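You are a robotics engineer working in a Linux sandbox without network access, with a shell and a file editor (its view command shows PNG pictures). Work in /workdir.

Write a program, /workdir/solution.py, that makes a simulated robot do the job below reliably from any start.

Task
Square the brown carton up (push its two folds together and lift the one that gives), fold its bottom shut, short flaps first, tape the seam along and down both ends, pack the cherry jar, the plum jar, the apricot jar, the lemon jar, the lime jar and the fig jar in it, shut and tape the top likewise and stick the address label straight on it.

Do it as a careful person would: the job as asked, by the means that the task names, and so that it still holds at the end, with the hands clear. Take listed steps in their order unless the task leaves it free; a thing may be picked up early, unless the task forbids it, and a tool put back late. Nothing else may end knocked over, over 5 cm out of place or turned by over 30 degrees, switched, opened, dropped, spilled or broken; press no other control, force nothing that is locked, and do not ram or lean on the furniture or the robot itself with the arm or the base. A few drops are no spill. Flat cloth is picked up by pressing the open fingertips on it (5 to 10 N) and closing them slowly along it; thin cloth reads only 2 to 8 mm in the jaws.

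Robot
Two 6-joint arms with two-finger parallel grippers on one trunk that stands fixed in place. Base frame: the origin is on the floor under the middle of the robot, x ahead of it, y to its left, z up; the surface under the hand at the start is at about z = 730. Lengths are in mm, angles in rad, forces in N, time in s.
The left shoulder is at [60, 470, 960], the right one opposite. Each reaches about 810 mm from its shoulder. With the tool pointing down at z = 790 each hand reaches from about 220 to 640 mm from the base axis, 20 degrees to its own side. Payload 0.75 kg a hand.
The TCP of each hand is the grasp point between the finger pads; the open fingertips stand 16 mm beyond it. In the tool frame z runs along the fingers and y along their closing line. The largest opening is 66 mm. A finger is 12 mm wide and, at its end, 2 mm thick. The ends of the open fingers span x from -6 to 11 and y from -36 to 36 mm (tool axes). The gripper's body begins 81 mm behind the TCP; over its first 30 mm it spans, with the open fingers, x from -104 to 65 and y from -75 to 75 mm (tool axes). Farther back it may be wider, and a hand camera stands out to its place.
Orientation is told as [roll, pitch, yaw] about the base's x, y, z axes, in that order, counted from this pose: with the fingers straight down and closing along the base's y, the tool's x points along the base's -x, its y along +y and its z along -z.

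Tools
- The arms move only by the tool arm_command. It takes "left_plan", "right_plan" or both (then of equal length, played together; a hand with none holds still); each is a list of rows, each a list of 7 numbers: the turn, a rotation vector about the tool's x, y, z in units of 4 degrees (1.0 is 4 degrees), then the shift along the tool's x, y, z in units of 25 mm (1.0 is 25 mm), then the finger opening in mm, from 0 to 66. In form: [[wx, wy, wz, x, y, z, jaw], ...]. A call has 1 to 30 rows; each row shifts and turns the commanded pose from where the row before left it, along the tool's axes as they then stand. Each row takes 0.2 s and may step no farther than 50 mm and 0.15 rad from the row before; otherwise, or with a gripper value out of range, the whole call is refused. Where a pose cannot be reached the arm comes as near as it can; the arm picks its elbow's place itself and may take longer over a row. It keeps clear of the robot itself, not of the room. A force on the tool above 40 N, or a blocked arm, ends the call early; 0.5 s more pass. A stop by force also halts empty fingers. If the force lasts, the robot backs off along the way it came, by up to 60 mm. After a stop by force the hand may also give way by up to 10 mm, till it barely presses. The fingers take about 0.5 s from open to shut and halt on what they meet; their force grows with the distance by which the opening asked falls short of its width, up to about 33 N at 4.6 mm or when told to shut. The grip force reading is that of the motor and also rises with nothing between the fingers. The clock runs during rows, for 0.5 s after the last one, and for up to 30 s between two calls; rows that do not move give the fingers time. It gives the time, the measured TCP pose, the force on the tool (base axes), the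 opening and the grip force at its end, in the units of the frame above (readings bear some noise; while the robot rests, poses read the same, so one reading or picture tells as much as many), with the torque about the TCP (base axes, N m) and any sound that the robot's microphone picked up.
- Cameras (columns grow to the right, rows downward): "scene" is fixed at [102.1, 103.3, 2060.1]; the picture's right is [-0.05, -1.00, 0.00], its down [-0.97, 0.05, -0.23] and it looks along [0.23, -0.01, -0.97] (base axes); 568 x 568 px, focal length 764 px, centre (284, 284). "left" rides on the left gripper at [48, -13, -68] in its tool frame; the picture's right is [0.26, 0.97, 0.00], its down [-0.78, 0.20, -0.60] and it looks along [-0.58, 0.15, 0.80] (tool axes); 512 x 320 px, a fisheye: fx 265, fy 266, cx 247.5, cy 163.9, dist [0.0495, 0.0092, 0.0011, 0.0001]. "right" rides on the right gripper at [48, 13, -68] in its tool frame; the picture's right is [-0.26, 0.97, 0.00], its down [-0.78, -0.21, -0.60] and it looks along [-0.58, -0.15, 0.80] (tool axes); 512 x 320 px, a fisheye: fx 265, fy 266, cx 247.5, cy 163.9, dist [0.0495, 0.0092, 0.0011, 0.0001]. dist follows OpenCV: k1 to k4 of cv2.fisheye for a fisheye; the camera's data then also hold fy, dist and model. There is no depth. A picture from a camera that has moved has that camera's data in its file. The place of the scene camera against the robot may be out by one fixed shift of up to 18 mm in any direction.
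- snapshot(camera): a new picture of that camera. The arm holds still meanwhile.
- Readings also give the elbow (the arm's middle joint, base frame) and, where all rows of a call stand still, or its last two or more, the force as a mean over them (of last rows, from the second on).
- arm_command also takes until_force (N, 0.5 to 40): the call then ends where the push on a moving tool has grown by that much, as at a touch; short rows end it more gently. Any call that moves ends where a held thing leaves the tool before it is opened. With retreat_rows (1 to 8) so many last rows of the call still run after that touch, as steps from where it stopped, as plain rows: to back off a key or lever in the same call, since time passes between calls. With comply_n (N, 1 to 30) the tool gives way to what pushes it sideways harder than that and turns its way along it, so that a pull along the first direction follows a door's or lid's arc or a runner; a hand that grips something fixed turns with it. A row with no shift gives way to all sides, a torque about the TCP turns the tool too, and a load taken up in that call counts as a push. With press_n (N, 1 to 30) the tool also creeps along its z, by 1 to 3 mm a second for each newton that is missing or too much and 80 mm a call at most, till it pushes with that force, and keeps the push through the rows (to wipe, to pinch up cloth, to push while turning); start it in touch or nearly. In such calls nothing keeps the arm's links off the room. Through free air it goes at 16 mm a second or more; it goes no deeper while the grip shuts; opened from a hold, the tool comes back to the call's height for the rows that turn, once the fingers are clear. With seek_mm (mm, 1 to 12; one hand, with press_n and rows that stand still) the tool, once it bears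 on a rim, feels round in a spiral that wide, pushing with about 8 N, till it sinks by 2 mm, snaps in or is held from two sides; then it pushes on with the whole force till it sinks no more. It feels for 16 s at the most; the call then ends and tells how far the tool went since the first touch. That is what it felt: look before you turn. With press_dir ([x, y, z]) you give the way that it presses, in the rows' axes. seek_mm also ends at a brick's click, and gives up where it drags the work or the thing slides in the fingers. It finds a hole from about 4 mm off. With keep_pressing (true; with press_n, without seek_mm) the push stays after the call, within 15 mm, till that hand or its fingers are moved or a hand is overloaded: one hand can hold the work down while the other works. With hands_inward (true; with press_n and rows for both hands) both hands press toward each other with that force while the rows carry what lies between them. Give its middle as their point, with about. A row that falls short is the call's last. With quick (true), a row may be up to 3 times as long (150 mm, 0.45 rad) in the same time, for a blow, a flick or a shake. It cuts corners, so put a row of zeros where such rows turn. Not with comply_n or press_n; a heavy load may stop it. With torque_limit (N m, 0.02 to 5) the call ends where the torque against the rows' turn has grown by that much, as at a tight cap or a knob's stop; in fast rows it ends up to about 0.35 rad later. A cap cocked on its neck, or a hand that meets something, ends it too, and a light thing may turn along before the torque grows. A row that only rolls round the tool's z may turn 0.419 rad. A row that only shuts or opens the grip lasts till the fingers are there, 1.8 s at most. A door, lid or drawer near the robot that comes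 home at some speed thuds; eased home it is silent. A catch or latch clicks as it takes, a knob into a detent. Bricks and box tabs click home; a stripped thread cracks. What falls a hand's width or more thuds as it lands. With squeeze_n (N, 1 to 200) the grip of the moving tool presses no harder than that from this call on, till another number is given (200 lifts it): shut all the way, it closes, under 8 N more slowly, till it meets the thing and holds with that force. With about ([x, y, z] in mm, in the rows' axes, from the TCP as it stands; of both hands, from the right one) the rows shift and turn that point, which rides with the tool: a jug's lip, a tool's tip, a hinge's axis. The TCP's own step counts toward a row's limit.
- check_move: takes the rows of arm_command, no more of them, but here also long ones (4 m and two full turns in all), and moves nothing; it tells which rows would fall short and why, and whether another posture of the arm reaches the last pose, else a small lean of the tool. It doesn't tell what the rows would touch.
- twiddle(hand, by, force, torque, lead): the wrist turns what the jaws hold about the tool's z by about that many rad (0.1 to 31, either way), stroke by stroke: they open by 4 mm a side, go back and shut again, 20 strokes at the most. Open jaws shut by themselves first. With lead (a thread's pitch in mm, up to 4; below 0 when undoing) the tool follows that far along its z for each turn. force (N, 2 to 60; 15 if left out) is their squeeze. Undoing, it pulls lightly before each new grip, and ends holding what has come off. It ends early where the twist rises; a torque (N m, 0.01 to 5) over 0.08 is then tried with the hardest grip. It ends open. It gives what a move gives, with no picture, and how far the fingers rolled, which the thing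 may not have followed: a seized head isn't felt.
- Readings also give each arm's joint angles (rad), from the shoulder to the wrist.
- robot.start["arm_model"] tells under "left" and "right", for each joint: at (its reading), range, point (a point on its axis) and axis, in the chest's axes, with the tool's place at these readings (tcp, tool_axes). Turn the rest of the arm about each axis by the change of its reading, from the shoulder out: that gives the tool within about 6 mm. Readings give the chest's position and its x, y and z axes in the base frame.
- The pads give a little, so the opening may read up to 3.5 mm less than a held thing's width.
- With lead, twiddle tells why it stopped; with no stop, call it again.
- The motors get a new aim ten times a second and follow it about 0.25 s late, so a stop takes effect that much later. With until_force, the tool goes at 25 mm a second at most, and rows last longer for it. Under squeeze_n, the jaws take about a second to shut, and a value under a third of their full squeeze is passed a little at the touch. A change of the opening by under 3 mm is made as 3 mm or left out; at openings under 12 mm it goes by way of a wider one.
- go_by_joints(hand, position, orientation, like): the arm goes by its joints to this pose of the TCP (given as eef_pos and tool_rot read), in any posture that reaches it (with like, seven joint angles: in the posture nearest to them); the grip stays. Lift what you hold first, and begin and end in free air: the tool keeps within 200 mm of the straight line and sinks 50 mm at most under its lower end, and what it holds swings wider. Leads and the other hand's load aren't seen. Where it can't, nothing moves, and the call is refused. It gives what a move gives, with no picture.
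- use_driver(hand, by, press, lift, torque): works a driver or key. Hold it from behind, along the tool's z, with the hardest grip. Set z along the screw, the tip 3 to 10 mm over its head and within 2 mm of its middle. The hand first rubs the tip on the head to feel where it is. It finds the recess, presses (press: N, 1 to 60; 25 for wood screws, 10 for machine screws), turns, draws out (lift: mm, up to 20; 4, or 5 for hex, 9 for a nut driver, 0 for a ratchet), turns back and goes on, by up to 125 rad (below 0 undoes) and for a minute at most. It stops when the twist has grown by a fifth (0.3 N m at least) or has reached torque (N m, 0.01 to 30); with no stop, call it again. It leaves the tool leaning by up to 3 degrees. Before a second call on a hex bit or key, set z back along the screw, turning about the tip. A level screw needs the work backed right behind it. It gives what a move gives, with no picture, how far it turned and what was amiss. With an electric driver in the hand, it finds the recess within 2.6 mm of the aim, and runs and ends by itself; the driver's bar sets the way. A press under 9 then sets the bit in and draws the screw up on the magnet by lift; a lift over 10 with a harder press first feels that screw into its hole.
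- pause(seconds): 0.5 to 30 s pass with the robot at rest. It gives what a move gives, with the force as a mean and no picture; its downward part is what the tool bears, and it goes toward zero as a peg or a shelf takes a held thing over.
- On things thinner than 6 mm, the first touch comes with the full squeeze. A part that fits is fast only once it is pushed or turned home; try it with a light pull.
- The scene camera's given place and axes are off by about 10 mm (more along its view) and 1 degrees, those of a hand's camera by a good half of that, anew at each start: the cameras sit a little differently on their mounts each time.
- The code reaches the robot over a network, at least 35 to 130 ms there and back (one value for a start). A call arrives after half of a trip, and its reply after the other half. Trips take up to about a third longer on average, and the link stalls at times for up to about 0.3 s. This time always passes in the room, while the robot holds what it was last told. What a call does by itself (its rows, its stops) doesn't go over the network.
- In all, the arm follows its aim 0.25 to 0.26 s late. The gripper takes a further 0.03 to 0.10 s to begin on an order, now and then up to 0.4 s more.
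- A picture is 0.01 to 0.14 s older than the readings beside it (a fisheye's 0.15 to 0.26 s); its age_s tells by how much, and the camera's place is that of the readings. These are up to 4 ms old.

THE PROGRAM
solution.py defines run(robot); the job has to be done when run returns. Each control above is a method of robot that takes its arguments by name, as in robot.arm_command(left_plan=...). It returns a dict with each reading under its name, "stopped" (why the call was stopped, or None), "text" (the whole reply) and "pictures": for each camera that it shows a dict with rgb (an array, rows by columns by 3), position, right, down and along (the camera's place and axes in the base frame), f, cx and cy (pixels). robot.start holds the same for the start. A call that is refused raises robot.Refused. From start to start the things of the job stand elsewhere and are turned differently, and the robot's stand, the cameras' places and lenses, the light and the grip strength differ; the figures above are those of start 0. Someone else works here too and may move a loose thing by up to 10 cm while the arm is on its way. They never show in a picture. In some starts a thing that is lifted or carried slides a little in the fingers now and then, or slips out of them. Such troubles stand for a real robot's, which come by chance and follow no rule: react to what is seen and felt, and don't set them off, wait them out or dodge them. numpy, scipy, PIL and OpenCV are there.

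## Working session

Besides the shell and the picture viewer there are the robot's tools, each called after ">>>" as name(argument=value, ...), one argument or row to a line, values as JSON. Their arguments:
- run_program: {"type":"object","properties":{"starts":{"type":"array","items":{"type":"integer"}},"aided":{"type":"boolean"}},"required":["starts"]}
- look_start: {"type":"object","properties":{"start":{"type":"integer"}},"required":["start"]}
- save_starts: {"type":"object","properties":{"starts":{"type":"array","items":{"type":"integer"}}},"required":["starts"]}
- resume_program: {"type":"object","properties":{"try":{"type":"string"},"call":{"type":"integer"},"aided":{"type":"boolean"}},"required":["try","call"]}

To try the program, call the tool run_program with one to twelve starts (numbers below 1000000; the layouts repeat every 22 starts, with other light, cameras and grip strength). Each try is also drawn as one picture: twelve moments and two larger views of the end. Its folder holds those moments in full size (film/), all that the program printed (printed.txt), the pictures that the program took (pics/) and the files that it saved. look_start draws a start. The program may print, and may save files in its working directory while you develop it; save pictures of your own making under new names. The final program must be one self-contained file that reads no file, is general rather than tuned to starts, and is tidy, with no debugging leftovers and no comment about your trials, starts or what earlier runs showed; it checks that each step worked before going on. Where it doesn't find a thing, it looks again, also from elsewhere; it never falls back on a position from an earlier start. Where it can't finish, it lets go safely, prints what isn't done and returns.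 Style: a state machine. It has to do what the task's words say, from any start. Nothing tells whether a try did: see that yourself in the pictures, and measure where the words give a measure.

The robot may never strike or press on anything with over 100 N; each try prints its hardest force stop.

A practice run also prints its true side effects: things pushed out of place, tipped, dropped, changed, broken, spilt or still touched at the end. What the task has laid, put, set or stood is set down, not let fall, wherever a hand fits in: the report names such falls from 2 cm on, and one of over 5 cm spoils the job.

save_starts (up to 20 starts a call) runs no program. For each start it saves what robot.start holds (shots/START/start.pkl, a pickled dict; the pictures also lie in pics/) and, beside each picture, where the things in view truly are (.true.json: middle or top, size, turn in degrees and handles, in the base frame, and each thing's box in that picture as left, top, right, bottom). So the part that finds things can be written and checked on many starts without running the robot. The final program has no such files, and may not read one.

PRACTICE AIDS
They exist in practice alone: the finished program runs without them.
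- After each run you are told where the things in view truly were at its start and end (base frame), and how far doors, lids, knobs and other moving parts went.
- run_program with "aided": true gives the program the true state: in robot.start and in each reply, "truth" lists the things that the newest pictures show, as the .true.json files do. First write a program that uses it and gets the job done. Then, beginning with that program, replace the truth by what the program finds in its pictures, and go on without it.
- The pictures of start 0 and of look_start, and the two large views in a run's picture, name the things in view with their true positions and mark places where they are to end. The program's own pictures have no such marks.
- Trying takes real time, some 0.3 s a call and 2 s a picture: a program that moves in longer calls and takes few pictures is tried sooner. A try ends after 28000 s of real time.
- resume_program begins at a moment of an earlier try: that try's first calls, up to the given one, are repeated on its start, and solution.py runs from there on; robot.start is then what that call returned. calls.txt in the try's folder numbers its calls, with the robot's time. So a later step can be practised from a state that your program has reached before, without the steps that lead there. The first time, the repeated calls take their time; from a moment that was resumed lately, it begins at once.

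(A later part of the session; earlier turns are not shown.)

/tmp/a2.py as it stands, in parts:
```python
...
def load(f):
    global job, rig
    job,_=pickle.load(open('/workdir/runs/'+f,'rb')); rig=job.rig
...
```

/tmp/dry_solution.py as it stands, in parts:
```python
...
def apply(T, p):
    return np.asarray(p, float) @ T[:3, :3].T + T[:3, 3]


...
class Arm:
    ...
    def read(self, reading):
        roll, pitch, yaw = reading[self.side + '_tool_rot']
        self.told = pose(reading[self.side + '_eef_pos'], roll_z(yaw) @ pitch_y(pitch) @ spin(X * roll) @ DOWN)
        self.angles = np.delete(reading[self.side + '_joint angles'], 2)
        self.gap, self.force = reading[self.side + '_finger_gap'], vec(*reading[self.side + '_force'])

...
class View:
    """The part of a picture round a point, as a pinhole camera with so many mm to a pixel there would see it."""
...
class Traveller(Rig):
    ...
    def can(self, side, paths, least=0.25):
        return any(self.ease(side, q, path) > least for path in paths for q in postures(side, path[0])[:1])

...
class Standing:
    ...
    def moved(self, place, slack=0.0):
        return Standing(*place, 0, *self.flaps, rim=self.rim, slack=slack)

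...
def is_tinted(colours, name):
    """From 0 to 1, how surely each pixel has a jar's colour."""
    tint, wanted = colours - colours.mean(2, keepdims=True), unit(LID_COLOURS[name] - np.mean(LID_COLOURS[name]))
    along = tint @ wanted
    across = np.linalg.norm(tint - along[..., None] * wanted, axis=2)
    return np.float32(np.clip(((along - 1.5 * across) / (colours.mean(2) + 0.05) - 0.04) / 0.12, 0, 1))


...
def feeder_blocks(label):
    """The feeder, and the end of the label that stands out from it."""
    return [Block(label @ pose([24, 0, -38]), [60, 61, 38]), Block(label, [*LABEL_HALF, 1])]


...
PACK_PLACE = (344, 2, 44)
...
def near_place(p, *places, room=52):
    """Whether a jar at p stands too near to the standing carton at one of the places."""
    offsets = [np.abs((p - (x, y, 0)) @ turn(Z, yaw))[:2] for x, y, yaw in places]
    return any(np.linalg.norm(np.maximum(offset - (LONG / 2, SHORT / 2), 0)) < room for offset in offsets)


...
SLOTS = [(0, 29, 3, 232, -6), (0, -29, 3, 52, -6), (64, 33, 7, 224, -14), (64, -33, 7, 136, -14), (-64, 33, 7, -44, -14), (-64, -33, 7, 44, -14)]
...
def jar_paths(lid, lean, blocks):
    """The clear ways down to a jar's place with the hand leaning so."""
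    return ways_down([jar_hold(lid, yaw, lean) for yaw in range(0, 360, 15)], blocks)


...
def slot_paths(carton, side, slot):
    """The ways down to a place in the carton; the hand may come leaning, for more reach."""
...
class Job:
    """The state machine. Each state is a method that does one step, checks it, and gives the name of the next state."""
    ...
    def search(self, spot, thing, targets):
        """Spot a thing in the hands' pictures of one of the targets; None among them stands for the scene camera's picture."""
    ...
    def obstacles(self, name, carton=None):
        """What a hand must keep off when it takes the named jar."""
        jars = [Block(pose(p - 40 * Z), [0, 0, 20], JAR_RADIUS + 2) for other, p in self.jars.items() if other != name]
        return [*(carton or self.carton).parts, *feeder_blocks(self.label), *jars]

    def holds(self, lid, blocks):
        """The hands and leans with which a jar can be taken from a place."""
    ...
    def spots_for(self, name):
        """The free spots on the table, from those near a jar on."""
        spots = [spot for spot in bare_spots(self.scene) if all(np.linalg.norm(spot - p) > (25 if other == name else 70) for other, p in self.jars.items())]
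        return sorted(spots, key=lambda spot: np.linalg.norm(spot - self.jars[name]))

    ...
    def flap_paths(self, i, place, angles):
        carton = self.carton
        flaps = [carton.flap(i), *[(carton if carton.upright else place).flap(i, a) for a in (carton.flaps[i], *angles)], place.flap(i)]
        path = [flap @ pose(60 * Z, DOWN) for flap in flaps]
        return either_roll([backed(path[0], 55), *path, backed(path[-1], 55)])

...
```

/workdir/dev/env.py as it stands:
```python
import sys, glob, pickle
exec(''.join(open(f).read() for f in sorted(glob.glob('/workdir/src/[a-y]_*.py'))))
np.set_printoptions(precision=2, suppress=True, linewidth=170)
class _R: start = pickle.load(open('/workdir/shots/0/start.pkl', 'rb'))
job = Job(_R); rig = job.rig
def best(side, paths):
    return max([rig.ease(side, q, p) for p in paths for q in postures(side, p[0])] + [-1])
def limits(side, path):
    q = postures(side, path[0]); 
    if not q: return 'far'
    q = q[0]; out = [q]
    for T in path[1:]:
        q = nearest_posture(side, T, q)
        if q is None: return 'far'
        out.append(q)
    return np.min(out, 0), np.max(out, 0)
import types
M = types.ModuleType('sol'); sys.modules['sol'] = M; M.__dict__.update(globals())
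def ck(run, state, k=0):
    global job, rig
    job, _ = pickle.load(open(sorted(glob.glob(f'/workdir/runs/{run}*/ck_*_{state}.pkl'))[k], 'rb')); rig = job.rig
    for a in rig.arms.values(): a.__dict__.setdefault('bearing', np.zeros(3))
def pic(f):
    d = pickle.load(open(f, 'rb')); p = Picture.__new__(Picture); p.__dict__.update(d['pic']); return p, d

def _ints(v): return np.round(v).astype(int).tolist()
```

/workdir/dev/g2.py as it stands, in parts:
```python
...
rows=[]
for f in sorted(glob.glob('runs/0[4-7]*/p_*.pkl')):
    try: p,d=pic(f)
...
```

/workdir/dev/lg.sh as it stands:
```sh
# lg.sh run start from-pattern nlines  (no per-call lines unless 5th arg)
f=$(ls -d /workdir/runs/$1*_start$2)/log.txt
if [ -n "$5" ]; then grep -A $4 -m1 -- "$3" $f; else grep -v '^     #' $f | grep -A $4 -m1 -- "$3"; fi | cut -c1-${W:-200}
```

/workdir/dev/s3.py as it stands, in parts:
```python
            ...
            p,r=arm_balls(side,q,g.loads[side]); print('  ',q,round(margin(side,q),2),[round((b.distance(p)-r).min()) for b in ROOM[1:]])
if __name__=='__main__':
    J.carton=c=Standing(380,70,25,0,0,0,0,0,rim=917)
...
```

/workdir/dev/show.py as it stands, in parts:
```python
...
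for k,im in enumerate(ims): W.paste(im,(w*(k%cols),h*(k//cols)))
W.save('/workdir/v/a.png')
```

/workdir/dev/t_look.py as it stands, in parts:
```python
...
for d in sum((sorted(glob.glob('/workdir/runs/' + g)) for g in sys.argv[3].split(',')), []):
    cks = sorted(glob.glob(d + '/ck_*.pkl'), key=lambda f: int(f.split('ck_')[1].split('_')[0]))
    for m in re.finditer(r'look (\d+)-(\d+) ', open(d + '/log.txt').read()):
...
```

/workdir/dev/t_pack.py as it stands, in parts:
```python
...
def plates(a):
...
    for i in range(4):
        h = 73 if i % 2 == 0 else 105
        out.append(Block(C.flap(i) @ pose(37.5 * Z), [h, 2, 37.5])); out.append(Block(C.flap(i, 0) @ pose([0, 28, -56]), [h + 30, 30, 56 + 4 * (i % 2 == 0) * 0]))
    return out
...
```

View /workdir/runs/103_start130/film.png

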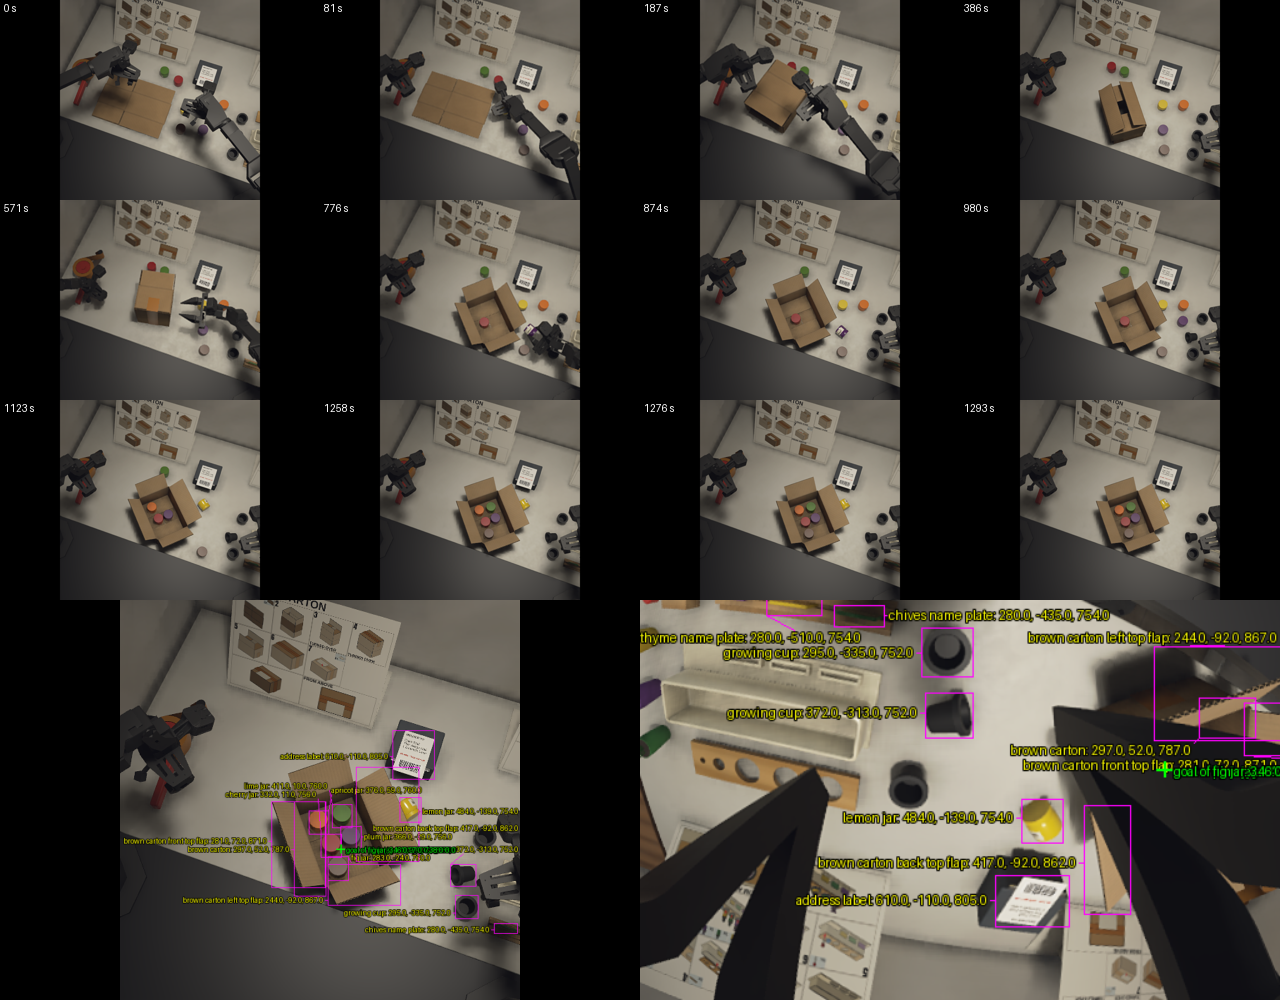

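```bash
cd /workdir && ls runs/103_start130/ck_*uncover* runs/103_start87/ck_*uncover*; W=260 sh dev/lg.sh 103 87 'laid fig' 30; cat > /tmp/u1.py <<'E'
exec(open('dev/env.py').read())
Job.lay = None
for run in ('103_start130', '103_start87'):
    ck(run, 'uncover', 0)
    print(run, job.jars, job.carton.values, job.packed.keys())
    name, lid = next(iter(job.jars.items()))
    print('free holds', job.holds(lid, feeder_blocks(job.label)))
    print('now', job.holds(lid, job.obstacles(name)))
    for sh in [(0,45,0),(0,85,0),(0,125,0),(-20,45,0),(-20,85,25),(0,85,-25)]:
        place = np.add(PACK_PLACE, sh); c = job.carton.moved(place, slack=10)
        print(sh, any(near_place(p, *np.linspace(job.carton.values[:3], place, 3)[1:], room=35) for p in job.jars.values()), job.holds(lid, job.obstacles(name, c)),
              [(i, side) for i, side in ((1, 'left'), (3, 'right'), (0, 'left'), (2, 'right'), (2, 'left'), (0, 'right')) if rig.can(side, job.flap_paths(i, job.carton.moved(place), ()), 0.08)])
E
timeout 300 python3 /tmp/u1.py
```

```text
runs/103_start130/ck_814_uncover.pkl
runs/103_start130/ck_824_uncover.pkl
runs/103_start130/ck_834_uncover.pkl
runs/103_start130/ck_844_uncover.pkl
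runs/103_start87/ck_836_uncover.pkl
runs/103_start87/ck_851_uncover.pkl
runs/103_start87/ck_863_uncover.pkl
runs/103_start87/ck_875_uncover.pkl
laid fig right -42 [526, -89, 776] 273 {'name': 'fig jar', 'centre': [527.0, -91.0, 754.0], 'size': [48.0, 48.0, 46.0], 'yaw': 4.0, 'tilt': 90, 'foot_top_z': [730.0, 778.0]}
pack @836
uncover @836
  [1368] pinched 2.6 L e[2,1,1] 1d F[-4,6,1] g3 S[331,12,43,0,-41,-40,-44,-43] t[0.0,-0.0,843.34]
  [1378] look 845-851 [0.97] S[328,5,45,0,-43,-40,-44,-43] err[-0.2,-2.9,0.3,0.0,0.0,1.4,0.3,0.0]
pack @851
uncover @851
  [1395] pinched 2.6 L e[2,0,1] 1d F[-3,6,0] g3 S[329,7,44,0,-41,-37,-44,-43] t[0.0,-0.0,843.27]
  [1404] look 857-863 [0.96] S[329,3,45,0,-43,-37,-44,-43] err[0.6,-2.8,0.4,-0.2,0.0,1.0,0.3,0.0]
pack @863
uncover @863
  [1419] pinched 2.6 L e[3,-2,1] 1d F[-2,3,0] g3 S[331,4,44,0,-41,-35,-44,-43] t[0.0,-0.0,843.64]
  [1429] look 869-875 [0.97] S[330,2,45,0,-43,-37,-45,-41] err[0.8,-2.6,0.7,-0.7,0.0,0.8,-0.4,0.0]
pack @875
uncover @875
  [1443] pinched 2.6 L e[2,-1,0] 1d F[-3,4,0] g3 S[331,4,44,0,-41,-34,-44,-41] t[0.0,-0.0,843.32]
  [1453] look 881-887 [0.97] S[326,2,44,0,-43,-37,-44,-43] err[-0.5,-2.2,0.6,0.1,0.0,-0.1,0.2,0.0]
pack @887
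103_start130 {'lemon': array([374.74, 110.61, 776.  ])} [342.52   0.    40.76  -0.26 -42.65 -44.   -45.25 -62.15] dict_keys(['cherry', 'plum', 'apricot', 'lime', 'fig'])
free holds [('left', 12), ('left', -14), ('left', 28), ('left', -28), ('right', 42), ('left', 42), ('right', -42), ('left', -42)]
now []
(0, 45, 0) True [] [(1, 'left'), (3, 'right'), (0, 'left'), (2, 'right')]
(0, 85, 0) True [] [(1, 'left'), (0, 'left'), (2, 'right')]
(0, 125, 0) True [] [(0, 'left'), (2, 'right')]
(-20, 45, 0) True [] [(1, 'left'), (3, 'right'), (0, 'left'), (2, 'right')]
(-20, 85, 25) True [] [(1, 'left'), (0, 'left')]
(0, 85, -25) True [] [(3, 'right'), (2, 'right')]
103_start87 {'fig': array([526.08, -88.14, 776.  ])} [330.04   9.44  43.5    0.26 -43.35 -42.   -44.   -42.6 ] dict_keys(['cherry', 'lemon', 'plum', 'apricot', 'lime'])
free holds [('right', 12), ('right', -14), ('right', 28), ('right', -28), ('right', 42), ('right', -42)]
now [('right', 12), ('right', -14), ('right', 28), ('right', -28), ('right', 42), ('right', -42)]
(0, 45, 0) False [('right', 12), ('right', -14), ('right', 28), ('right', -28), ('right', 42), ('right', -42)] [(1, 'left'), (3, 'right'), (0, 'left'), (2, 'right')]
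(0, 85, 0) False [('right', 12), ('right', -14), ('right', 28), ('right', -28), ('right', 42), ('right', -42)] [(1, 'left'), (0, 'left'), (2, 'right')]
(0, 125, 0) False [('right', 12), ('right', -14), ('right', 28), ('right', -28), ('right', 42), ('right', -42)] [(0, 'left'), (2, 'right')]
(-20, 45, 0) False [('right', 12), ('right', -14), ('right', 28), ('right', -28), ('right', 42), ('right', -42)] [(1, 'left'), (3, 'right'), (0, 'left'), (2, 'right')]
(-20, 85, 25) False [('right', 12), ('right', -14), ('right', 28), ('right', -28), ('right', 42), ('right', -42)] [(1, 'left'), (0, 'left')]
(0, 85, -25) False [('right', 12), ('right', -14), ('right', 28), ('right', -28), ('right', 42), ('right', -42)] [(3, 'right'), (2, 'right')]
```

```bash
cd /workdir && cat > /tmp/u2.py <<'E'
exec(open('dev/env.py').read())
Job.lay = None
ck('103_start87', 'uncover', 0)
print({n: _ints(p) for n, p in job.packed.items()})
for sh in [(0,0,0),(-14,7,0),(-20,0,0),(20,0,0),(0,20,0),(0,-20,0),(0,0,8),(0,0,-8),(-18,10,8),(-18,10,-8),(18,10,8),(18,10,-8)]:
    c = job.carton.moved(np.add(PACK_PLACE, sh))
    print(sh, '  '.join(' '.join(f'{best(side, slot_paths(c, side, slot)):5.2f}' for side in ('right', 'left')) + ' |' for slot in SLOTS))
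E
timeout 300 python3 /tmp/u2.py; grep -n "def moved" -A8 src/d_carton.py; grep -n "def stands_at" -A4 src/d_carton.py; grep -n "def parts" -B1 -A10 src/d_carton.py
```

```text
{'cherry': [64, 33, -62], 'lemon': [64, -33, -62], 'plum': [-64, 33, -62], 'apricot': [-64, -33, -62], 'lime': [0, 29, -66]}
(0, 0, 0)  0.33  0.34 |   0.24  0.28 |   0.17  0.32 |   0.16  0.34 |   0.35  0.27 |   0.35  0.29 |
(-14, 7, 0)  0.33  0.35 |   0.25  0.34 |   0.18  0.35 |   0.17  0.35 |   0.35  0.32 |   0.35  0.34 |
(-20, 0, 0)  0.35  0.35 |   0.29  0.32 |   0.22  0.35 |   0.22  0.35 |   0.35  0.31 |   0.35  0.33 |
(20, 0, 0)  0.29  0.30 |   0.19  0.23 |   0.11  0.28 |   0.10  0.30 |   0.35  0.23 |   0.34  0.25 |
(0, 20, 0)  0.26  0.35 |   0.16  0.35 |   0.06  0.35 |   0.05  0.35 |   0.32  0.34 |   0.32  0.35 |
(0, -20, 0)  0.35  0.27 |   0.31  0.21 |   0.25  0.25 |   0.25  0.28 |   0.35  0.19 |   0.35  0.22 |
(0, 0, 8)  0.34  0.33 |   0.23  0.26 |   0.17  0.33 |   0.16  0.35 |   0.35  0.26 |   0.35  0.28 |
(0, 0, -8)  0.32  0.35 |   0.25  0.27 |   0.18  0.31 |   0.17  0.33 |   0.35  0.29 |   0.35  0.31 |
(-18, 10, 8)  0.34  0.35 |   0.24  0.24 |   0.17  0.35 |   0.16  0.35 |   0.35  0.33 |   0.35  0.33 |
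(-18, 10, -8)  0.32  0.35 |   0.25  0.34 |   0.18  0.35 |   0.17  0.35 |   0.35  0.35 |   0.35  0.35 |
(18, 10, 8)  0.27  0.33 |   0.14  0.29 |   0.04  0.33 |   0.04  0.35 |   0.32  0.26 |   0.32  0.28 |
(18, 10, -8)  0.25  0.34 |   0.16  0.27 |   0.06  0.30 |   0.05  0.32 |   0.32  0.29 |   0.31  0.31 |
85:    def moved(self, place, slack=0.0):
86-        return Standing(*place, 0, *self.flaps, rim=self.rim, slack=slack)
87-
88-    def stands_at(self, place, mm, deg):
89-        return np.linalg.norm(self.values[:2] - place[:2]) < mm and abs(self.yaw - place[2]) < deg
90-
91-    def block(self):
92-        out = FLAP * np.sin(np.radians(np.clip(-self.flaps, 0, 90)))
93-        top = self.rim + FLAP * max(map(cos, self.flaps))
88:    def stands_at(self, place, mm, deg):
89-        return np.linalg.norm(self.values[:2] - place[:2]) < mm and abs(self.yaw - place[2]) < deg
90-
91-    def block(self):
92-        out = FLAP * np.sin(np.radians(np.clip(-self.flaps, 0, 90)))
97-    @cached_property
98:    def parts(self):
99-        """Blocks that cover the walls and the upper flaps, with so many mm of slack."""
100-        body = Block(shifted(self.T, (TABLE - self.rim) / 2 * Z), [108, 78, (self.rim - TABLE) / 2], self.slack)
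101-        return [body] + [Block(self.flap(i) @ pose(FLAP / 2 * Z), [(SHORT, LONG)[i % 2] / 2, 2, FLAP / 2], self.slack) for i in range(4)]
102-
103-
104-def middle_of(carton):
105-    return np.vstack(carton.plates(Z)).mean(0)
106-
107-
108-class CartonFit:
```

```bash
cd /workdir && cat dev/t_pack.py | head -60; cat > /tmp/u3.py <<'E'
exec(open('dev/env.py').read())
Job.lay = None
ck('103_start87', 'uncover', 0)
name = 'fig'; lid = job.jars[name]
for lean in (-6, 0, 6, 12, -14):
    paths = jar_paths(lid, lean, job.obstacles(name)); print(lean, len(paths), best('right', paths), best('right', jar_paths(lid, lean, [])))
print(len(job.spots_for(name)), [_ints(s[:2]) for s in job.spots_for(name)][:60])
E
timeout 300 python3 /tmp/u3.py
```

```text
exec(open('/workdir/dev/env.py').read())
from scipy.optimize import differential_evolution
def hand_points(gap=54):
    P = []
    for s in (1, -1):
        for d in np.arange(0, 97, 4.):
            for x in np.linspace(max(-6 - d * 0.466, -42), 10, 4):
                for y in (gap / 2, gap / 2 + 2 + d * 0.23): P.append((x, s * y, 16 - d))
    for x in (-28, 15):
        for y in np.linspace(-75, 75, 16):
            for z in (-81, -96, -111): P.append((x, y, z))
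    for x in np.linspace(-104, -55, 5):
        for y in (-22, 0, 22):
            for z in (-84, -100, -120): P.append((x, y, z))
    for x in (35, 65):
        for y in (-28, 0, 28):
            for z in (-70 - (x - 35) * .5, -100): P.append((x, y, z))
    return np.array(P)
HP = hand_points()
def plates(a):
    C = Standing(0, 0, 0, 0, *a, rim=843); out = []
    for i in range(4):
        h = 73 if i % 2 == 0 else 105
        out.append(Block(C.flap(i) @ pose(37.5 * Z), [h, 2, 37.5])); out.append(Block(C.flap(i, 0) @ pose([0, 28, -56]), [h + 30, 30, 56 + 4 * (i % 2 == 0) * 0]))
    return out
def clear(slot, others, PL, sink=4, drop=3):
    u, v, h, lean = slot
    R = aim(leaning(level(h), lean), level(h - 90))
    assert R[:, 0] @ level(h) > 0
    T = pose(vec(u, v, (783 if abs(u) > 30 else 779) - sink + drop), R); p = apply(T, HP)
    c = min(b.distance(p).min() for b in PL)
    for o in others:
        r = np.hypot(p[:, 0] - o[0], p[:, 1] - o[1]) - 24; z = p[:, 2] - (783 if abs(o[0]) > 30 else 779)
        c = min(c, np.where((r < 0) & (z < 0), np.maximum(r, z), np.hypot(np.maximum(r, 0), np.maximum(z, 0))).min(), math.hypot(u - o[0], v - o[1]) - 48)
    return c

from scipy.optimize import minimize
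PL = plates((-44,) * 4)
f = lambda s: (-s[0], -s[1], s[2] + 180, s[3])
def cs(x, order):
    a, b, m = x[:4], x[4:8], (0, *x[8:])
    S = [a, f(a), b, f(b), m, f(m)] if order == 0 else [m, f(m), a, f(a), b, f(b)]
    return np.array([clear(S[k], S[:k], PL) for k in (1, 3, 5)])
for order in (0, 1):
  for h in (20, 55, 90, 130):
    x0 = vec(62, 34, 45, 13, 62, -34, -45, 13, 32, h, 8)
    for it in range(2):
        r = minimize(lambda x: np.log(np.exp(-cs(x, order)).sum()), x0, method='Nelder-Mead', options=dict(maxfev=900, initial_simplex=np.vstack([x0, x0 + np.diag([4, 4, 8, 4] * 2 + [4, 10, 4])]))); x0 = r.x
    print(order, np.round(r.x), np.round(cs(r.x, order), 1))
-6 11 0.14237013126688858 0.14237013126688858
0 9 -1 -1
6 10 0.10513390296386116 0.12816814927517273
12 6 0.21856927559063188 0.23006174227671272
-14 11 0.25720978231248515 0.25720978231248515Traceback (most recent call last):
  File "/tmp/u3.py", line 7, in <module>
    print(len(job.spots_for(name)), [_ints(s[:2]) for s in job.spots_for(name)][:60])
              ~~~~~~~~~~~~~^^^^^^
  File "<string>", line 1704, in spots_for
  File "<string>", line 589, in bare_spots
  File "<string>", line 512, in plan_view
AttributeError: 'NoneType' object has no attribute 'project'
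```

```bash
cd /workdir && cat > /tmp/u4.py <<'E'
src = open('/workdir/dev/t_pack.py').read()
exec(src[:src.index('from scipy.optimize import minimize')])
PL = plates((-44,) * 4)
others = [(0, -29), (64, 33), (64, -33), (-64, 33), (-64, -33)]
for lean in (6, 14, -12, 28):
    print(lean, {h: round(clear((0, 29, h, lean), others, PL), 1) for h in range(0, 360, 13)})
print(clear((64, 33, 44, 14), [(0, 29), (0, -29), (64, -33)], PL))
for lean in (6, -12, 28):
    print('corner', lean, {h: round(clear((64, 33, h, lean), [(0, 29), (0, -29), (64, -33)], PL), 1) for h in range(0, 360, 13)})
E
timeout 300 python3 /tmp/u4.py | sed 's/np.float64//g'
```

```text
6 {0: (-2.4), 13: (-1.1), 26: (-1.1), 39: (-1.1), 52: (2.3), 65: (-1.0), 78: (-0.6), 91: (-1.9), 104: (-0.7), 117: (-0.2), 130: (2.7), 143: (-1.8), 156: (-1.3), 169: (-1.3), 182: (-4.1), 195: (-10.7), 208: (-14.6), 221: (-16.8), 234: (-16.0), 247: (-13.4), 260: (-9.7), 273: (-5.7), 286: (-11.0), 299: (-14.2), 312: (-16.8), 325: (-16.2), 338: (-13.4), 351: (-8.3)}
14 {0: (-4.7), 13: (-4.7), 26: (-4.7), 39: (-4.1), 52: (-6.1), 65: (-8.7), 78: (-8.7), 91: (-8.7), 104: (-8.7), 117: (-8.7), 130: (-4.0), 143: (-4.7), 156: (-4.7), 169: (-4.7), 182: (-5.3), 195: (-14.1), 208: (-19.6), 221: (-20.9), 234: (-21.0), 247: (-20.2), 260: (-16.8), 273: (-13.1), 286: (-17.5), 299: (-20.2), 312: (-21.4), 325: (-20.2), 338: (-16.8), 351: (-10.6)}
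-12 {0: (-2.4), 13: (-5.3), 26: (-6.5), 39: (-5.1), 52: (-3.8), 65: (-3.8), 78: (-3.8), 91: (-3.8), 104: (-3.8), 117: (-3.8), 130: (-3.8), 143: (-5.5), 156: (-6.5), 169: (-4.9), 182: (-1.6), 195: (-4.9), 208: (-6.3), 221: (-5.8), 234: (-2.3), 247: (-0.8), 260: (-0.9), 273: (-1.8), 286: (-0.1), 299: (-1.9), 312: (-4.2), 325: (-6.3), 338: (-6.1), 351: (-3.2)}
28 {0: (-27.3), 13: (-28.8), 26: (-23.6), 39: (-17.7), 52: (-19.9), 65: (-25.5), 78: (-30.0), 91: (-28.6), 104: (-29.7), 117: (-25.5), 130: (-17.4), 143: (-20.1), 156: (-24.9), 169: (-29.0), 182: (-27.9), 195: (-28.5), 208: (-29.0), 221: (-29.5), 234: (-28.7), 247: (-29.1), 260: (-28.2), 273: (-24.7), 286: (-30.0), 299: (-29.4), 312: (-29.8), 325: (-29.8), 338: (-25.9), 351: (-29.1)}
6.690990879909037
corner 6 {0: (-5.5), 13: (-4.3), 26: (-1.7), 39: (-1.2), 52: (0.3), 65: (-2.4), 78: (-4.2), 91: (-5.4), 104: (-12.3), 117: (-15.6), 130: (-16.8), 143: (-16.4), 156: (-13.0), 169: (-9.2), 182: (-6.1), 195: (-13.2), 208: (-16.7), 221: (-17.0), 234: (-17.0), 247: (-14.4), 260: (-10.1), 273: (-6.5), 286: (-12.6), 299: (-15.7), 312: (-17.0), 325: (-17.0), 338: (-14.8), 351: (-9.8)}
corner -12 {0: (-4.6), 13: (-8.2), 26: (-8.3), 39: (-7.9), 52: (-7.9), 65: (-8.2), 78: (-7.9), 91: (-4.5), 104: (-6.9), 117: (-7.8), 130: (-6.9), 143: (-8.3), 156: (-8.3), 169: (-7.8), 182: (-4.4), 195: (-6.6), 208: (-8.1), 221: (-7.1), 234: (-7.4), 247: (-7.6), 260: (-6.3), 273: (-5.7), 286: (-8.2), 299: (-8.2), 312: (-7.0), 325: (-7.9), 338: (-7.7), 351: (-6.1)}
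corner 28 {0: (-10.1), 13: (-2.6), 26: (0.5), 39: (-3.3), 52: (-15.9), 65: (-21.5), 78: (-26.0), 91: (-24.6), 104: (-25.7), 117: (-26.1), 130: (-28.7), 143: (-29.6), 156: (-28.8), 169: (-26.1), 182: (-23.5), 195: (-27.3), 208: (-28.4), 221: (-29.6), 234: (-28.8), 247: (-29.5), 260: (-27.5), 273: (-26.1), 286: (-29.6), 299: (-28.9), 312: (-28.5), 325: (-28.7), 338: (-28.6), 351: (-17.5)}
```

```bash
cd /workdir && cat dev/t_fit.py | head -40; cat > /tmp/j4.py <<'E'
import re, time, os
exec(open('/workdir/dev/env.py').read())
Job.lay = None
def cases(runs='103_*'):
    for d in sorted(glob.glob('/workdir/runs/' + runs)):
        cks = sorted(glob.glob(d + '/ck_*.pkl'), key=lambda f: int(re.search(r'ck_(\d+)', f)[1]))
        pics = sorted(glob.glob(d + '/p_*.pkl'), key=lambda f: int(re.search(r'/p_(\d+)', f)[1]))
        seen = set()
        for k, f in enumerate(cks):
            if 'pick_up' not in f: continue
            job, _ = pickle.load(open(f, 'rb')); n0 = int(re.search(r'ck_(\d+)', f)[1]); n1 = int(re.search(r'ck_(\d+)', cks[k + 1])[1]) if k + 1 < len(cks) else 10 ** 6
            F = [p for p in pics if n0 < int(re.search(r'/p_(\d+)', p)[1]) <= n1]
            if not F: continue
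            P = [pic(p) for p in F]; s = next(i for i, (p, _) in enumerate(P) if p.camera == 'scene')
            close = []
            for p, _ in P[s + 1:s + 3]:
                if p.camera != 'scene' and p.T[2, 3] < 1040 and int(re.search(r'/p_(\d+)', F[s + 1 + len(close)])[1]) < int(re.search(r'/p_(\d+)', F[s])[1]) + 6: close.append(p)
            name = job.missing
            t = next((D['truth'][name + ' jar'] for _, D in P[::-1][-(s + 3):] if name + ' jar' in D['truth']), None)
            key = name, t and tuple(t['centre'])
            if key in seen: continue
            seen.add(key)
            yield d.split('start')[1], job, name, t, [p for p, _ in P[:s + 1]], close, P[s][1]
if __name__ == '__main__':
    rows = []
    for d, job, name, t, P, close, D in cases():
        print(d, name, _ints(job.jars[name]), t and (t['centre'], t['yaw'], t.get('tilt')), [p.camera for p in P], [p.camera for p in close])
        if d in ('66', '128', '124', '125'):
            c = apply(D['fix'], t['centre']) if t else job.jars[name]
            tiles = []
            for p in P:
                v = View(p, c, 110, 1.1)
                tiles += [np.clip(v.colours * 200, 0, 255), np.repeat(is_tinted(v.colours, name)[..., None] * 255, 3, 2)]
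            tiles += [0 * tiles[0]] * (6 - len(tiles))
            rows.append(np.hstack(tiles))
    cv2.imwrite('/workdir/v/a.png', np.vstack(rows).astype(np.uint8)[..., ::-1])
E
timeout 500 python3 /tmp/j4.py
```

```text
exec(open('/workdir/dev/env.py').read())
import time
from PIL import Image, ImageDraw
h=open('/workdir/dev/harness.py').read(); exec(h[h.index('def true_tube'):h.index('def _show')])
def overlay(p,c,solids,centre,reach=210):
    v=View(p,centre,reach,reach/140); im=np.clip(v.colours,0,1.2)**0.7/1.14*255; d=v.draw(solids); e=np.zeros(d.shape,bool); e[1:]|=d[1:]!=d[:-1]; e[:,1:]|=d[:,1:]!=d[:,:-1]
    im[e]=0.5*im[e]+(0,60,127); return Image.fromarray(im.astype(np.uint8))
def sorted_plates(p,c): return c.plates(p.T[:3,3])
def sheet(ims,cols=6,name='a'):
    w,hh=ims[0][0].size; W=Image.new('RGB',(cols*w,hh*((len(ims)+cols-1)//cols)))
    for k,(im,t) in enumerate(ims): ImageDraw.Draw(im).text((3,3),t,fill=(255,0,0)); W.paste(im,(w*(k%cols),hh*(k//cols)))
    W.save(f'/workdir/v/{name}.png')
def truth_of(d,guess):
    g=types.SimpleNamespace(truth=d['truth'],fix=d['fix'] if d['fix'] is not None else np.eye(4)); 
    if isinstance(guess,Lying): g.th=guess.opening
    c=true_carton(g,guess); return None if c is guess else c
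124 apricot [429, -168, 776] ([434.0, -177.0, 754.0], -32.0, 90) ['left', 'right', 'scene'] ['right']
125 cherry [385, -200, 776] ([351.0, -255.0, 753.0], -5.0, 0) ['left', 'right', 'scene'] ['right']
125 apricot [559, 98, 776] ([513.0, 239.0, 754.0], -29.0, 90) ['left', 'right', 'scene'] []
126 lemon [384, -248, 776] ([473.0, -266.0, 753.0], 56.0, 0) ['left', 'right', 'scene'] ['right']
126 fig [328, -202, 776] ([355.0, -278.0, 753.0], -158.0, 0) ['left', 'right', 'scene'] ['right']
127 apricot [277, -164, 776] ([284.0, -245.0, 753.0], -114.0, 0) ['left', 'right', 'scene'] ['right']
127 lime [574, 100, 776] ([568.0, 97.0, 754.0], -153.0, 90) ['left', 'right', 'scene'] []
127 lime [579, 74, 776] ([535.0, 164.0, 753.0], -16.0, 0) ['left', 'right', 'scene'] ['left']
128 plum [465, -210, 776] ([424.0, -272.0, 753.0], 164.0, 0) ['left', 'right', 'scene'] ['right']
128 lemon [393, -168, 776] ([398.0, -170.0, 754.0], -175.0, 90) ['left', 'right', 'scene'] []
129 cherry [308, -199, 776] ([235.0, -198.0, 753.0], 173.0, 0) ['left', 'right', 'scene'] ['right']
129 lime [435, -215, 776] ([371.0, -262.0, 753.0], -170.0, 0) ['left', 'right', 'scene'] ['right']
130 plum [355, -165, 776] ([350.0, -169.0, 754.0], 157.0, 90) ['left', 'right', 'scene'] ['right']
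130 plum [339, -184, 776] ([342.0, -249.0, 754.0], -110.0, 90) ['left', 'right', 'scene'] ['right']
130 plum [340, -245, 776] ([431.0, -250.0, 753.0], 61.0, 0) ['left', 'right', 'scene'] ['right']
66 cherry [476, -145, 776] ([380.0, -211.0, 754.0], 173.0, 90) ['left', 'right', 'scene'] []
82 apricot [462, -177, 776] ([522.0, -274.0, 753.0], -71.0, 0) ['left', 'right', 'scene'] ['right']
82 lime [609, 203, 776] ([552.0, 200.0, 753.0], -64.0, 0) ['left', 'right', 'scene'] ['left']
84 plum [465, -209, 776] ([441.0, -279.0, 753.0], 166.0, 0) ['left', 'right', 'scene'] ['right']
84 lemon [393, -165, 776] ([403.0, -240.0, 753.0], 95.0, 0) ['left', 'right', 'scene'] ['right']
84 fig [251, -154, 776] ([304.0, -231.0, 753.0], 145.0, 0) ['left', 'right', 'scene'] ['right']
87 plum [656, -272, 776] ([637.0, -210.0, 753.0], -101.0, 0) ['left', 'right', 'scene'] ['right']
```

View /workdir/v/a.png

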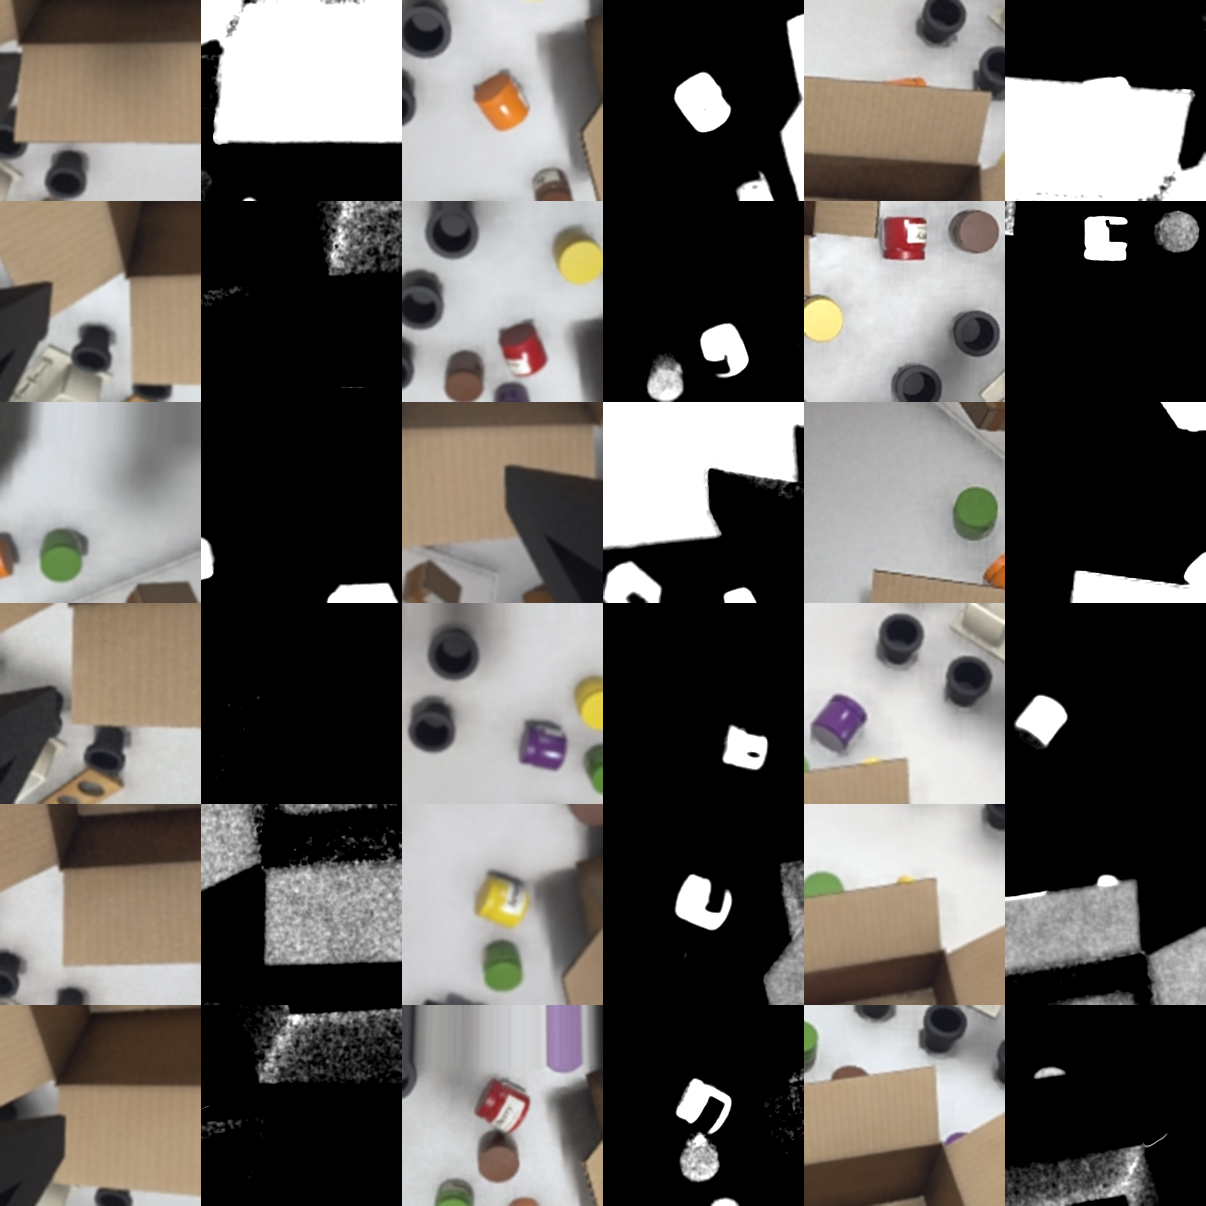

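```bash
cd /workdir && W=170 sh dev/lg.sh 103 73 'laid lemon' 16; W=170 sh dev/lg.sh 103 66 'laid cherry' 26; W=170 sh dev/lg.sh 103 130 'laid lemon' 8;  W=170 sh dev/lg.sh 103 129 'laid apricot' 10; ls runs/103_start73/ | grep '^p_' | sort -t_ -k2 -n | awk -F_ '$2>660 && $2<720' | tr '\n' ' '
```

```text
laid lemon right 52 [441, -203, 776] 208 {'name': 'lemon jar', 'centre': [437.0, -188.0, 754.0], 'size': [48.0, 48.0, 46.0], 'yaw': 125.0, 'tilt': 90, 'foot_top_z': [720.
pack @505
  [869] look 533-539 [0.99] S[343,10,46,0,-47,-44,-46,-41] err[1.2,1.1,-0.7,-0.2,-2.6,-1.4,-0.3,0.0]
pack @539
  [907] at jar R e[0,1,-3] 0d F[1,0,2] g66 S[343,8,46,0,-47,-44,-46,-41] t[-0.0,-0.01,843.79]
  [910] lifted R e[-1,0,-1] 0d F[0,0,-3] g0 S[343,8,46,0,-47,-44,-46,-41] t[-0.01,-0.01,843.78]
TROUBLE pack the lemon jar is not in the hand [2299, 1668, 1680]
  [910] at R e[-1,0,-1] 0d F[0,0,-3] g0 S[343,8,46,0,-47,-44,-46,-41] t[-0.01,-0.01,843.78]
recover @575
  [922] look 579-585 [0.99] S[343,10,46,0,-46,-44,-46,-41] err[1.2,1.1,-1.0,-0.2,-2.0,-1.4,-0.3,0.0]
pack @585
  [957] at jar R e[-1,-1,-2] 0d F[1,0,2] g66 S[343,8,46,0,-46,-44,-46,-41] t[-0.0,-0.01,843.79]
  [961] lifted R e[1,1,-2] 0d F[-1,0,-2] g0 S[343,8,46,0,-46,-44,-46,-41] t[-0.01,-0.01,843.78]
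TROUBLE pack the lemon jar is not in the hand [2299, 1668, 1680]
  [961] at R e[1,1,-2] 0d F[-1,0,-2] g0 S[343,8,46,0,-46,-44,-46,-41] t[-0.01,-0.01,843.78]
recover @618
  [972] look 622-628 [0.98] S[343,10,46,0,-46,-44,-46,-41] err[1.2,1.1,-1.0,-0.2,-2.0,-1.4,-0.3,0.0]
laid cherry right -42 [370, -215, 776] 273 {'name': 'cherry jar', 'centre': [380.0, -211.0, 754.0], 'size': [48.0, 48.0, 46.0], 'yaw': 173.0, 'tilt': 90, 'foot_top_z': [7
pack @483
  [812] look 493-499 [0.98] S[343,-2,42,2,-44,-42,-44,-44] err[0.5,-0.4,-0.7,1.2,0.0,-1.3,2.2,-0.5]
pack @499
TROUBLE pack the cherry jar is not to be seen [2299, 1666, 1655, 1619, 1599]
  [851] at S[343,-1,43,0,-42,-41,-46,-44] t[-0.0,-0.0,843.2]
recover @534
  [860] look 537-543 [0.98] S[342,-2,43,1,-44,-42,-44,-44] err[-0.5,-0.8,-0.2,0.2,0.0,-1.3,2.2,-0.5]
pick_up @543
TROUBLE pick_up the cherry jar does not lie near its old place [1757, 1729]
  [866] at S[342,-2,43,0,-44,-41,-46,-44] t[-0.0,-0.0,843.38]
recover @550
  [875] look 553-559 [0.98] S[342,-2,43,1,-44,-42,-44,-45] err[-0.5,-0.4,-0.2,0.2,0.0,-1.3,2.2,-1.1]
pack @559
  [914] at jar R e[1,-1,2] 0d F[4,3,1] g66 S[344,-2,43,0,-44,-42,-44,-44] t[-0.0,-0.01,843.99]
  [917] lifted R e[0,-4,-7] 1d F[-4,-3,-2] g0 S[344,-2,43,0,-44,-42,-44,-44] t[0.01,-0.01,843.84]
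TROUBLE pack the cherry jar is not in the hand [2299, 1668, 1680]
  [917] at R e[0,-4,-7] 1d F[-4,-3,-2] g0 S[344,-2,43,0,-44,-42,-44,-44] t[0.01,-0.01,843.84]
recover @593
  [928] look 597-603 [0.99] S[342,-2,43,1,-44,-41,-44,-45] err[-0.5,-0.4,-0.2,0.2,0.0,-0.7,2.2,-1.1]
pack @603
TROUBLE pack the cherry jar is not to be seen [2299, 1666, 1655, 1619, 1599]
  [971] at S[343,-1,43,0,-42,-41,-46,-44] t[-0.0,-0.0,843.2]
recover @640
  [980] look 643-649 [0.99] S[342,-1,43,1,-43,-41,-46,-45] err[-0.5,0.2,-0.2,0.2,0.0,-0.7,-0.3,-1.1]
pick_up @649
TROUBLE pick_up the cherry jar does not lie near its old place [1757, 1729]
laid lemon right 52 [475, -125, 776] 234 {'name': 'lemon jar', 'centre': [484.0, -139.0, 754.0], 'size': [48.0, 48.0, 46.0], 'yaw': 141.0, 'tilt': 90, 'foot_top_z': [725.
pack @692
  [1123] look 713-719 [0.94] S[349,38,44,0,-43,-44,-46,-42] err[-0.3,-2.9,0.9,-0.8,-2.6,-2.0,-2.7,0.0]
draw_near @719
  [1131] pinched 2.4 L e[0,0,-1] 1d F[-2,6,1] g2 S[349,41,43,0,-40,-43,-44,-42] t[0.0,-0.0,843.33]
  [1141] look 725-731 [0.97] S[346,4,45,0,-43,-44,-45,-62] err[-1.2,-2.7,1.6,-0.3,-2.6,-1.4,-1.5,-1.4]
pack @731
  [1152] at jar L e[2,-2,8] 1d F[-9,5,2] g66 S[348,7,43,0,-40,-44,-45,-62] t[0.01,-0.0,843.9]
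  [1155] lifted L e[0,2,-1] 0d F[-1,1,-4] g44 S[348,7,43,0,-40,-44,-45,-61] t[0.0,-0.01,843.62]
laid apricot left 52 [595, 295, 776] 169 {'name': 'apricot jar', 'centre': [597.0, 304.0, 754.0], 'size': [48.0, 48.0, 46.0], 'yaw': -95.0, 'tilt': 90, 'foot_top_z': [725
pack @643
  [1006] at jar L e[-1,1,1] 0d F[-7,4,2] g66 S[343,-1,44,0,-41,-43,-45,-46] t[-0.0,-0.0,843.28]
  [1009] lifted L e[-4,-2,-7] 1d F[0,0,-5] g54 S[343,-1,44,0,-41,-43,-45,-46] t[-0.0,-0.0,843.28]
  [1020] jar down L e[0,1,2] 1d F[1,-1,2] g53 S[344,5,46,0,-41,-42,-46,-46] t[0.0,0.0,843.62]
  [1028] look 670-676 [0.98] S[342,8,47,0,-42,-43,-46,-46] err[-0.9,-0.6,0.4,0.3,-1.5,-1.4,-1.6,0.0]
pack @676
  [1039] at jar R e[-1,4,3] 0d F[-6,-4,2] g66 S[344,8,47,0,-42,-43,-46,-44] t[-0.0,-0.01,844.03]
  [1042] lifted R e[-3,0,-2] 0d F[0,0,-5] g46 S[343,7,47,0,-42,-43,-44,-44] t[-0.01,-0.0,843.74]
  [1061] jar down R e[0,0,2] 1d F[-3,-2,8] g46 S[347,10,47,0,-40,-43,-46,-44] t[0.0,-0.01,843.81]
  [1071] look 695-701 [0.99] S[349,9,47,0,-42,-43,-46,-46] err[-0.7,0.2,0.2,0.3,-1.7,-1.5,-1.8,-2.1]
p_664_scene.pkl p_671_left.pkl p_672_right.pkl p_674_scene.pkl p_679_right.pkl p_682_left.pkl p_683_right.pkl p_687_left.pkl p_688_right.pkl p_691_left.pkl p_692_right.pkl p_695_left.pkl p_696_right.pkl p_699_left.pkl p_700_right.pkl p_710_scene.pkl p_717_left.pkl p_718_right.pkl 
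```

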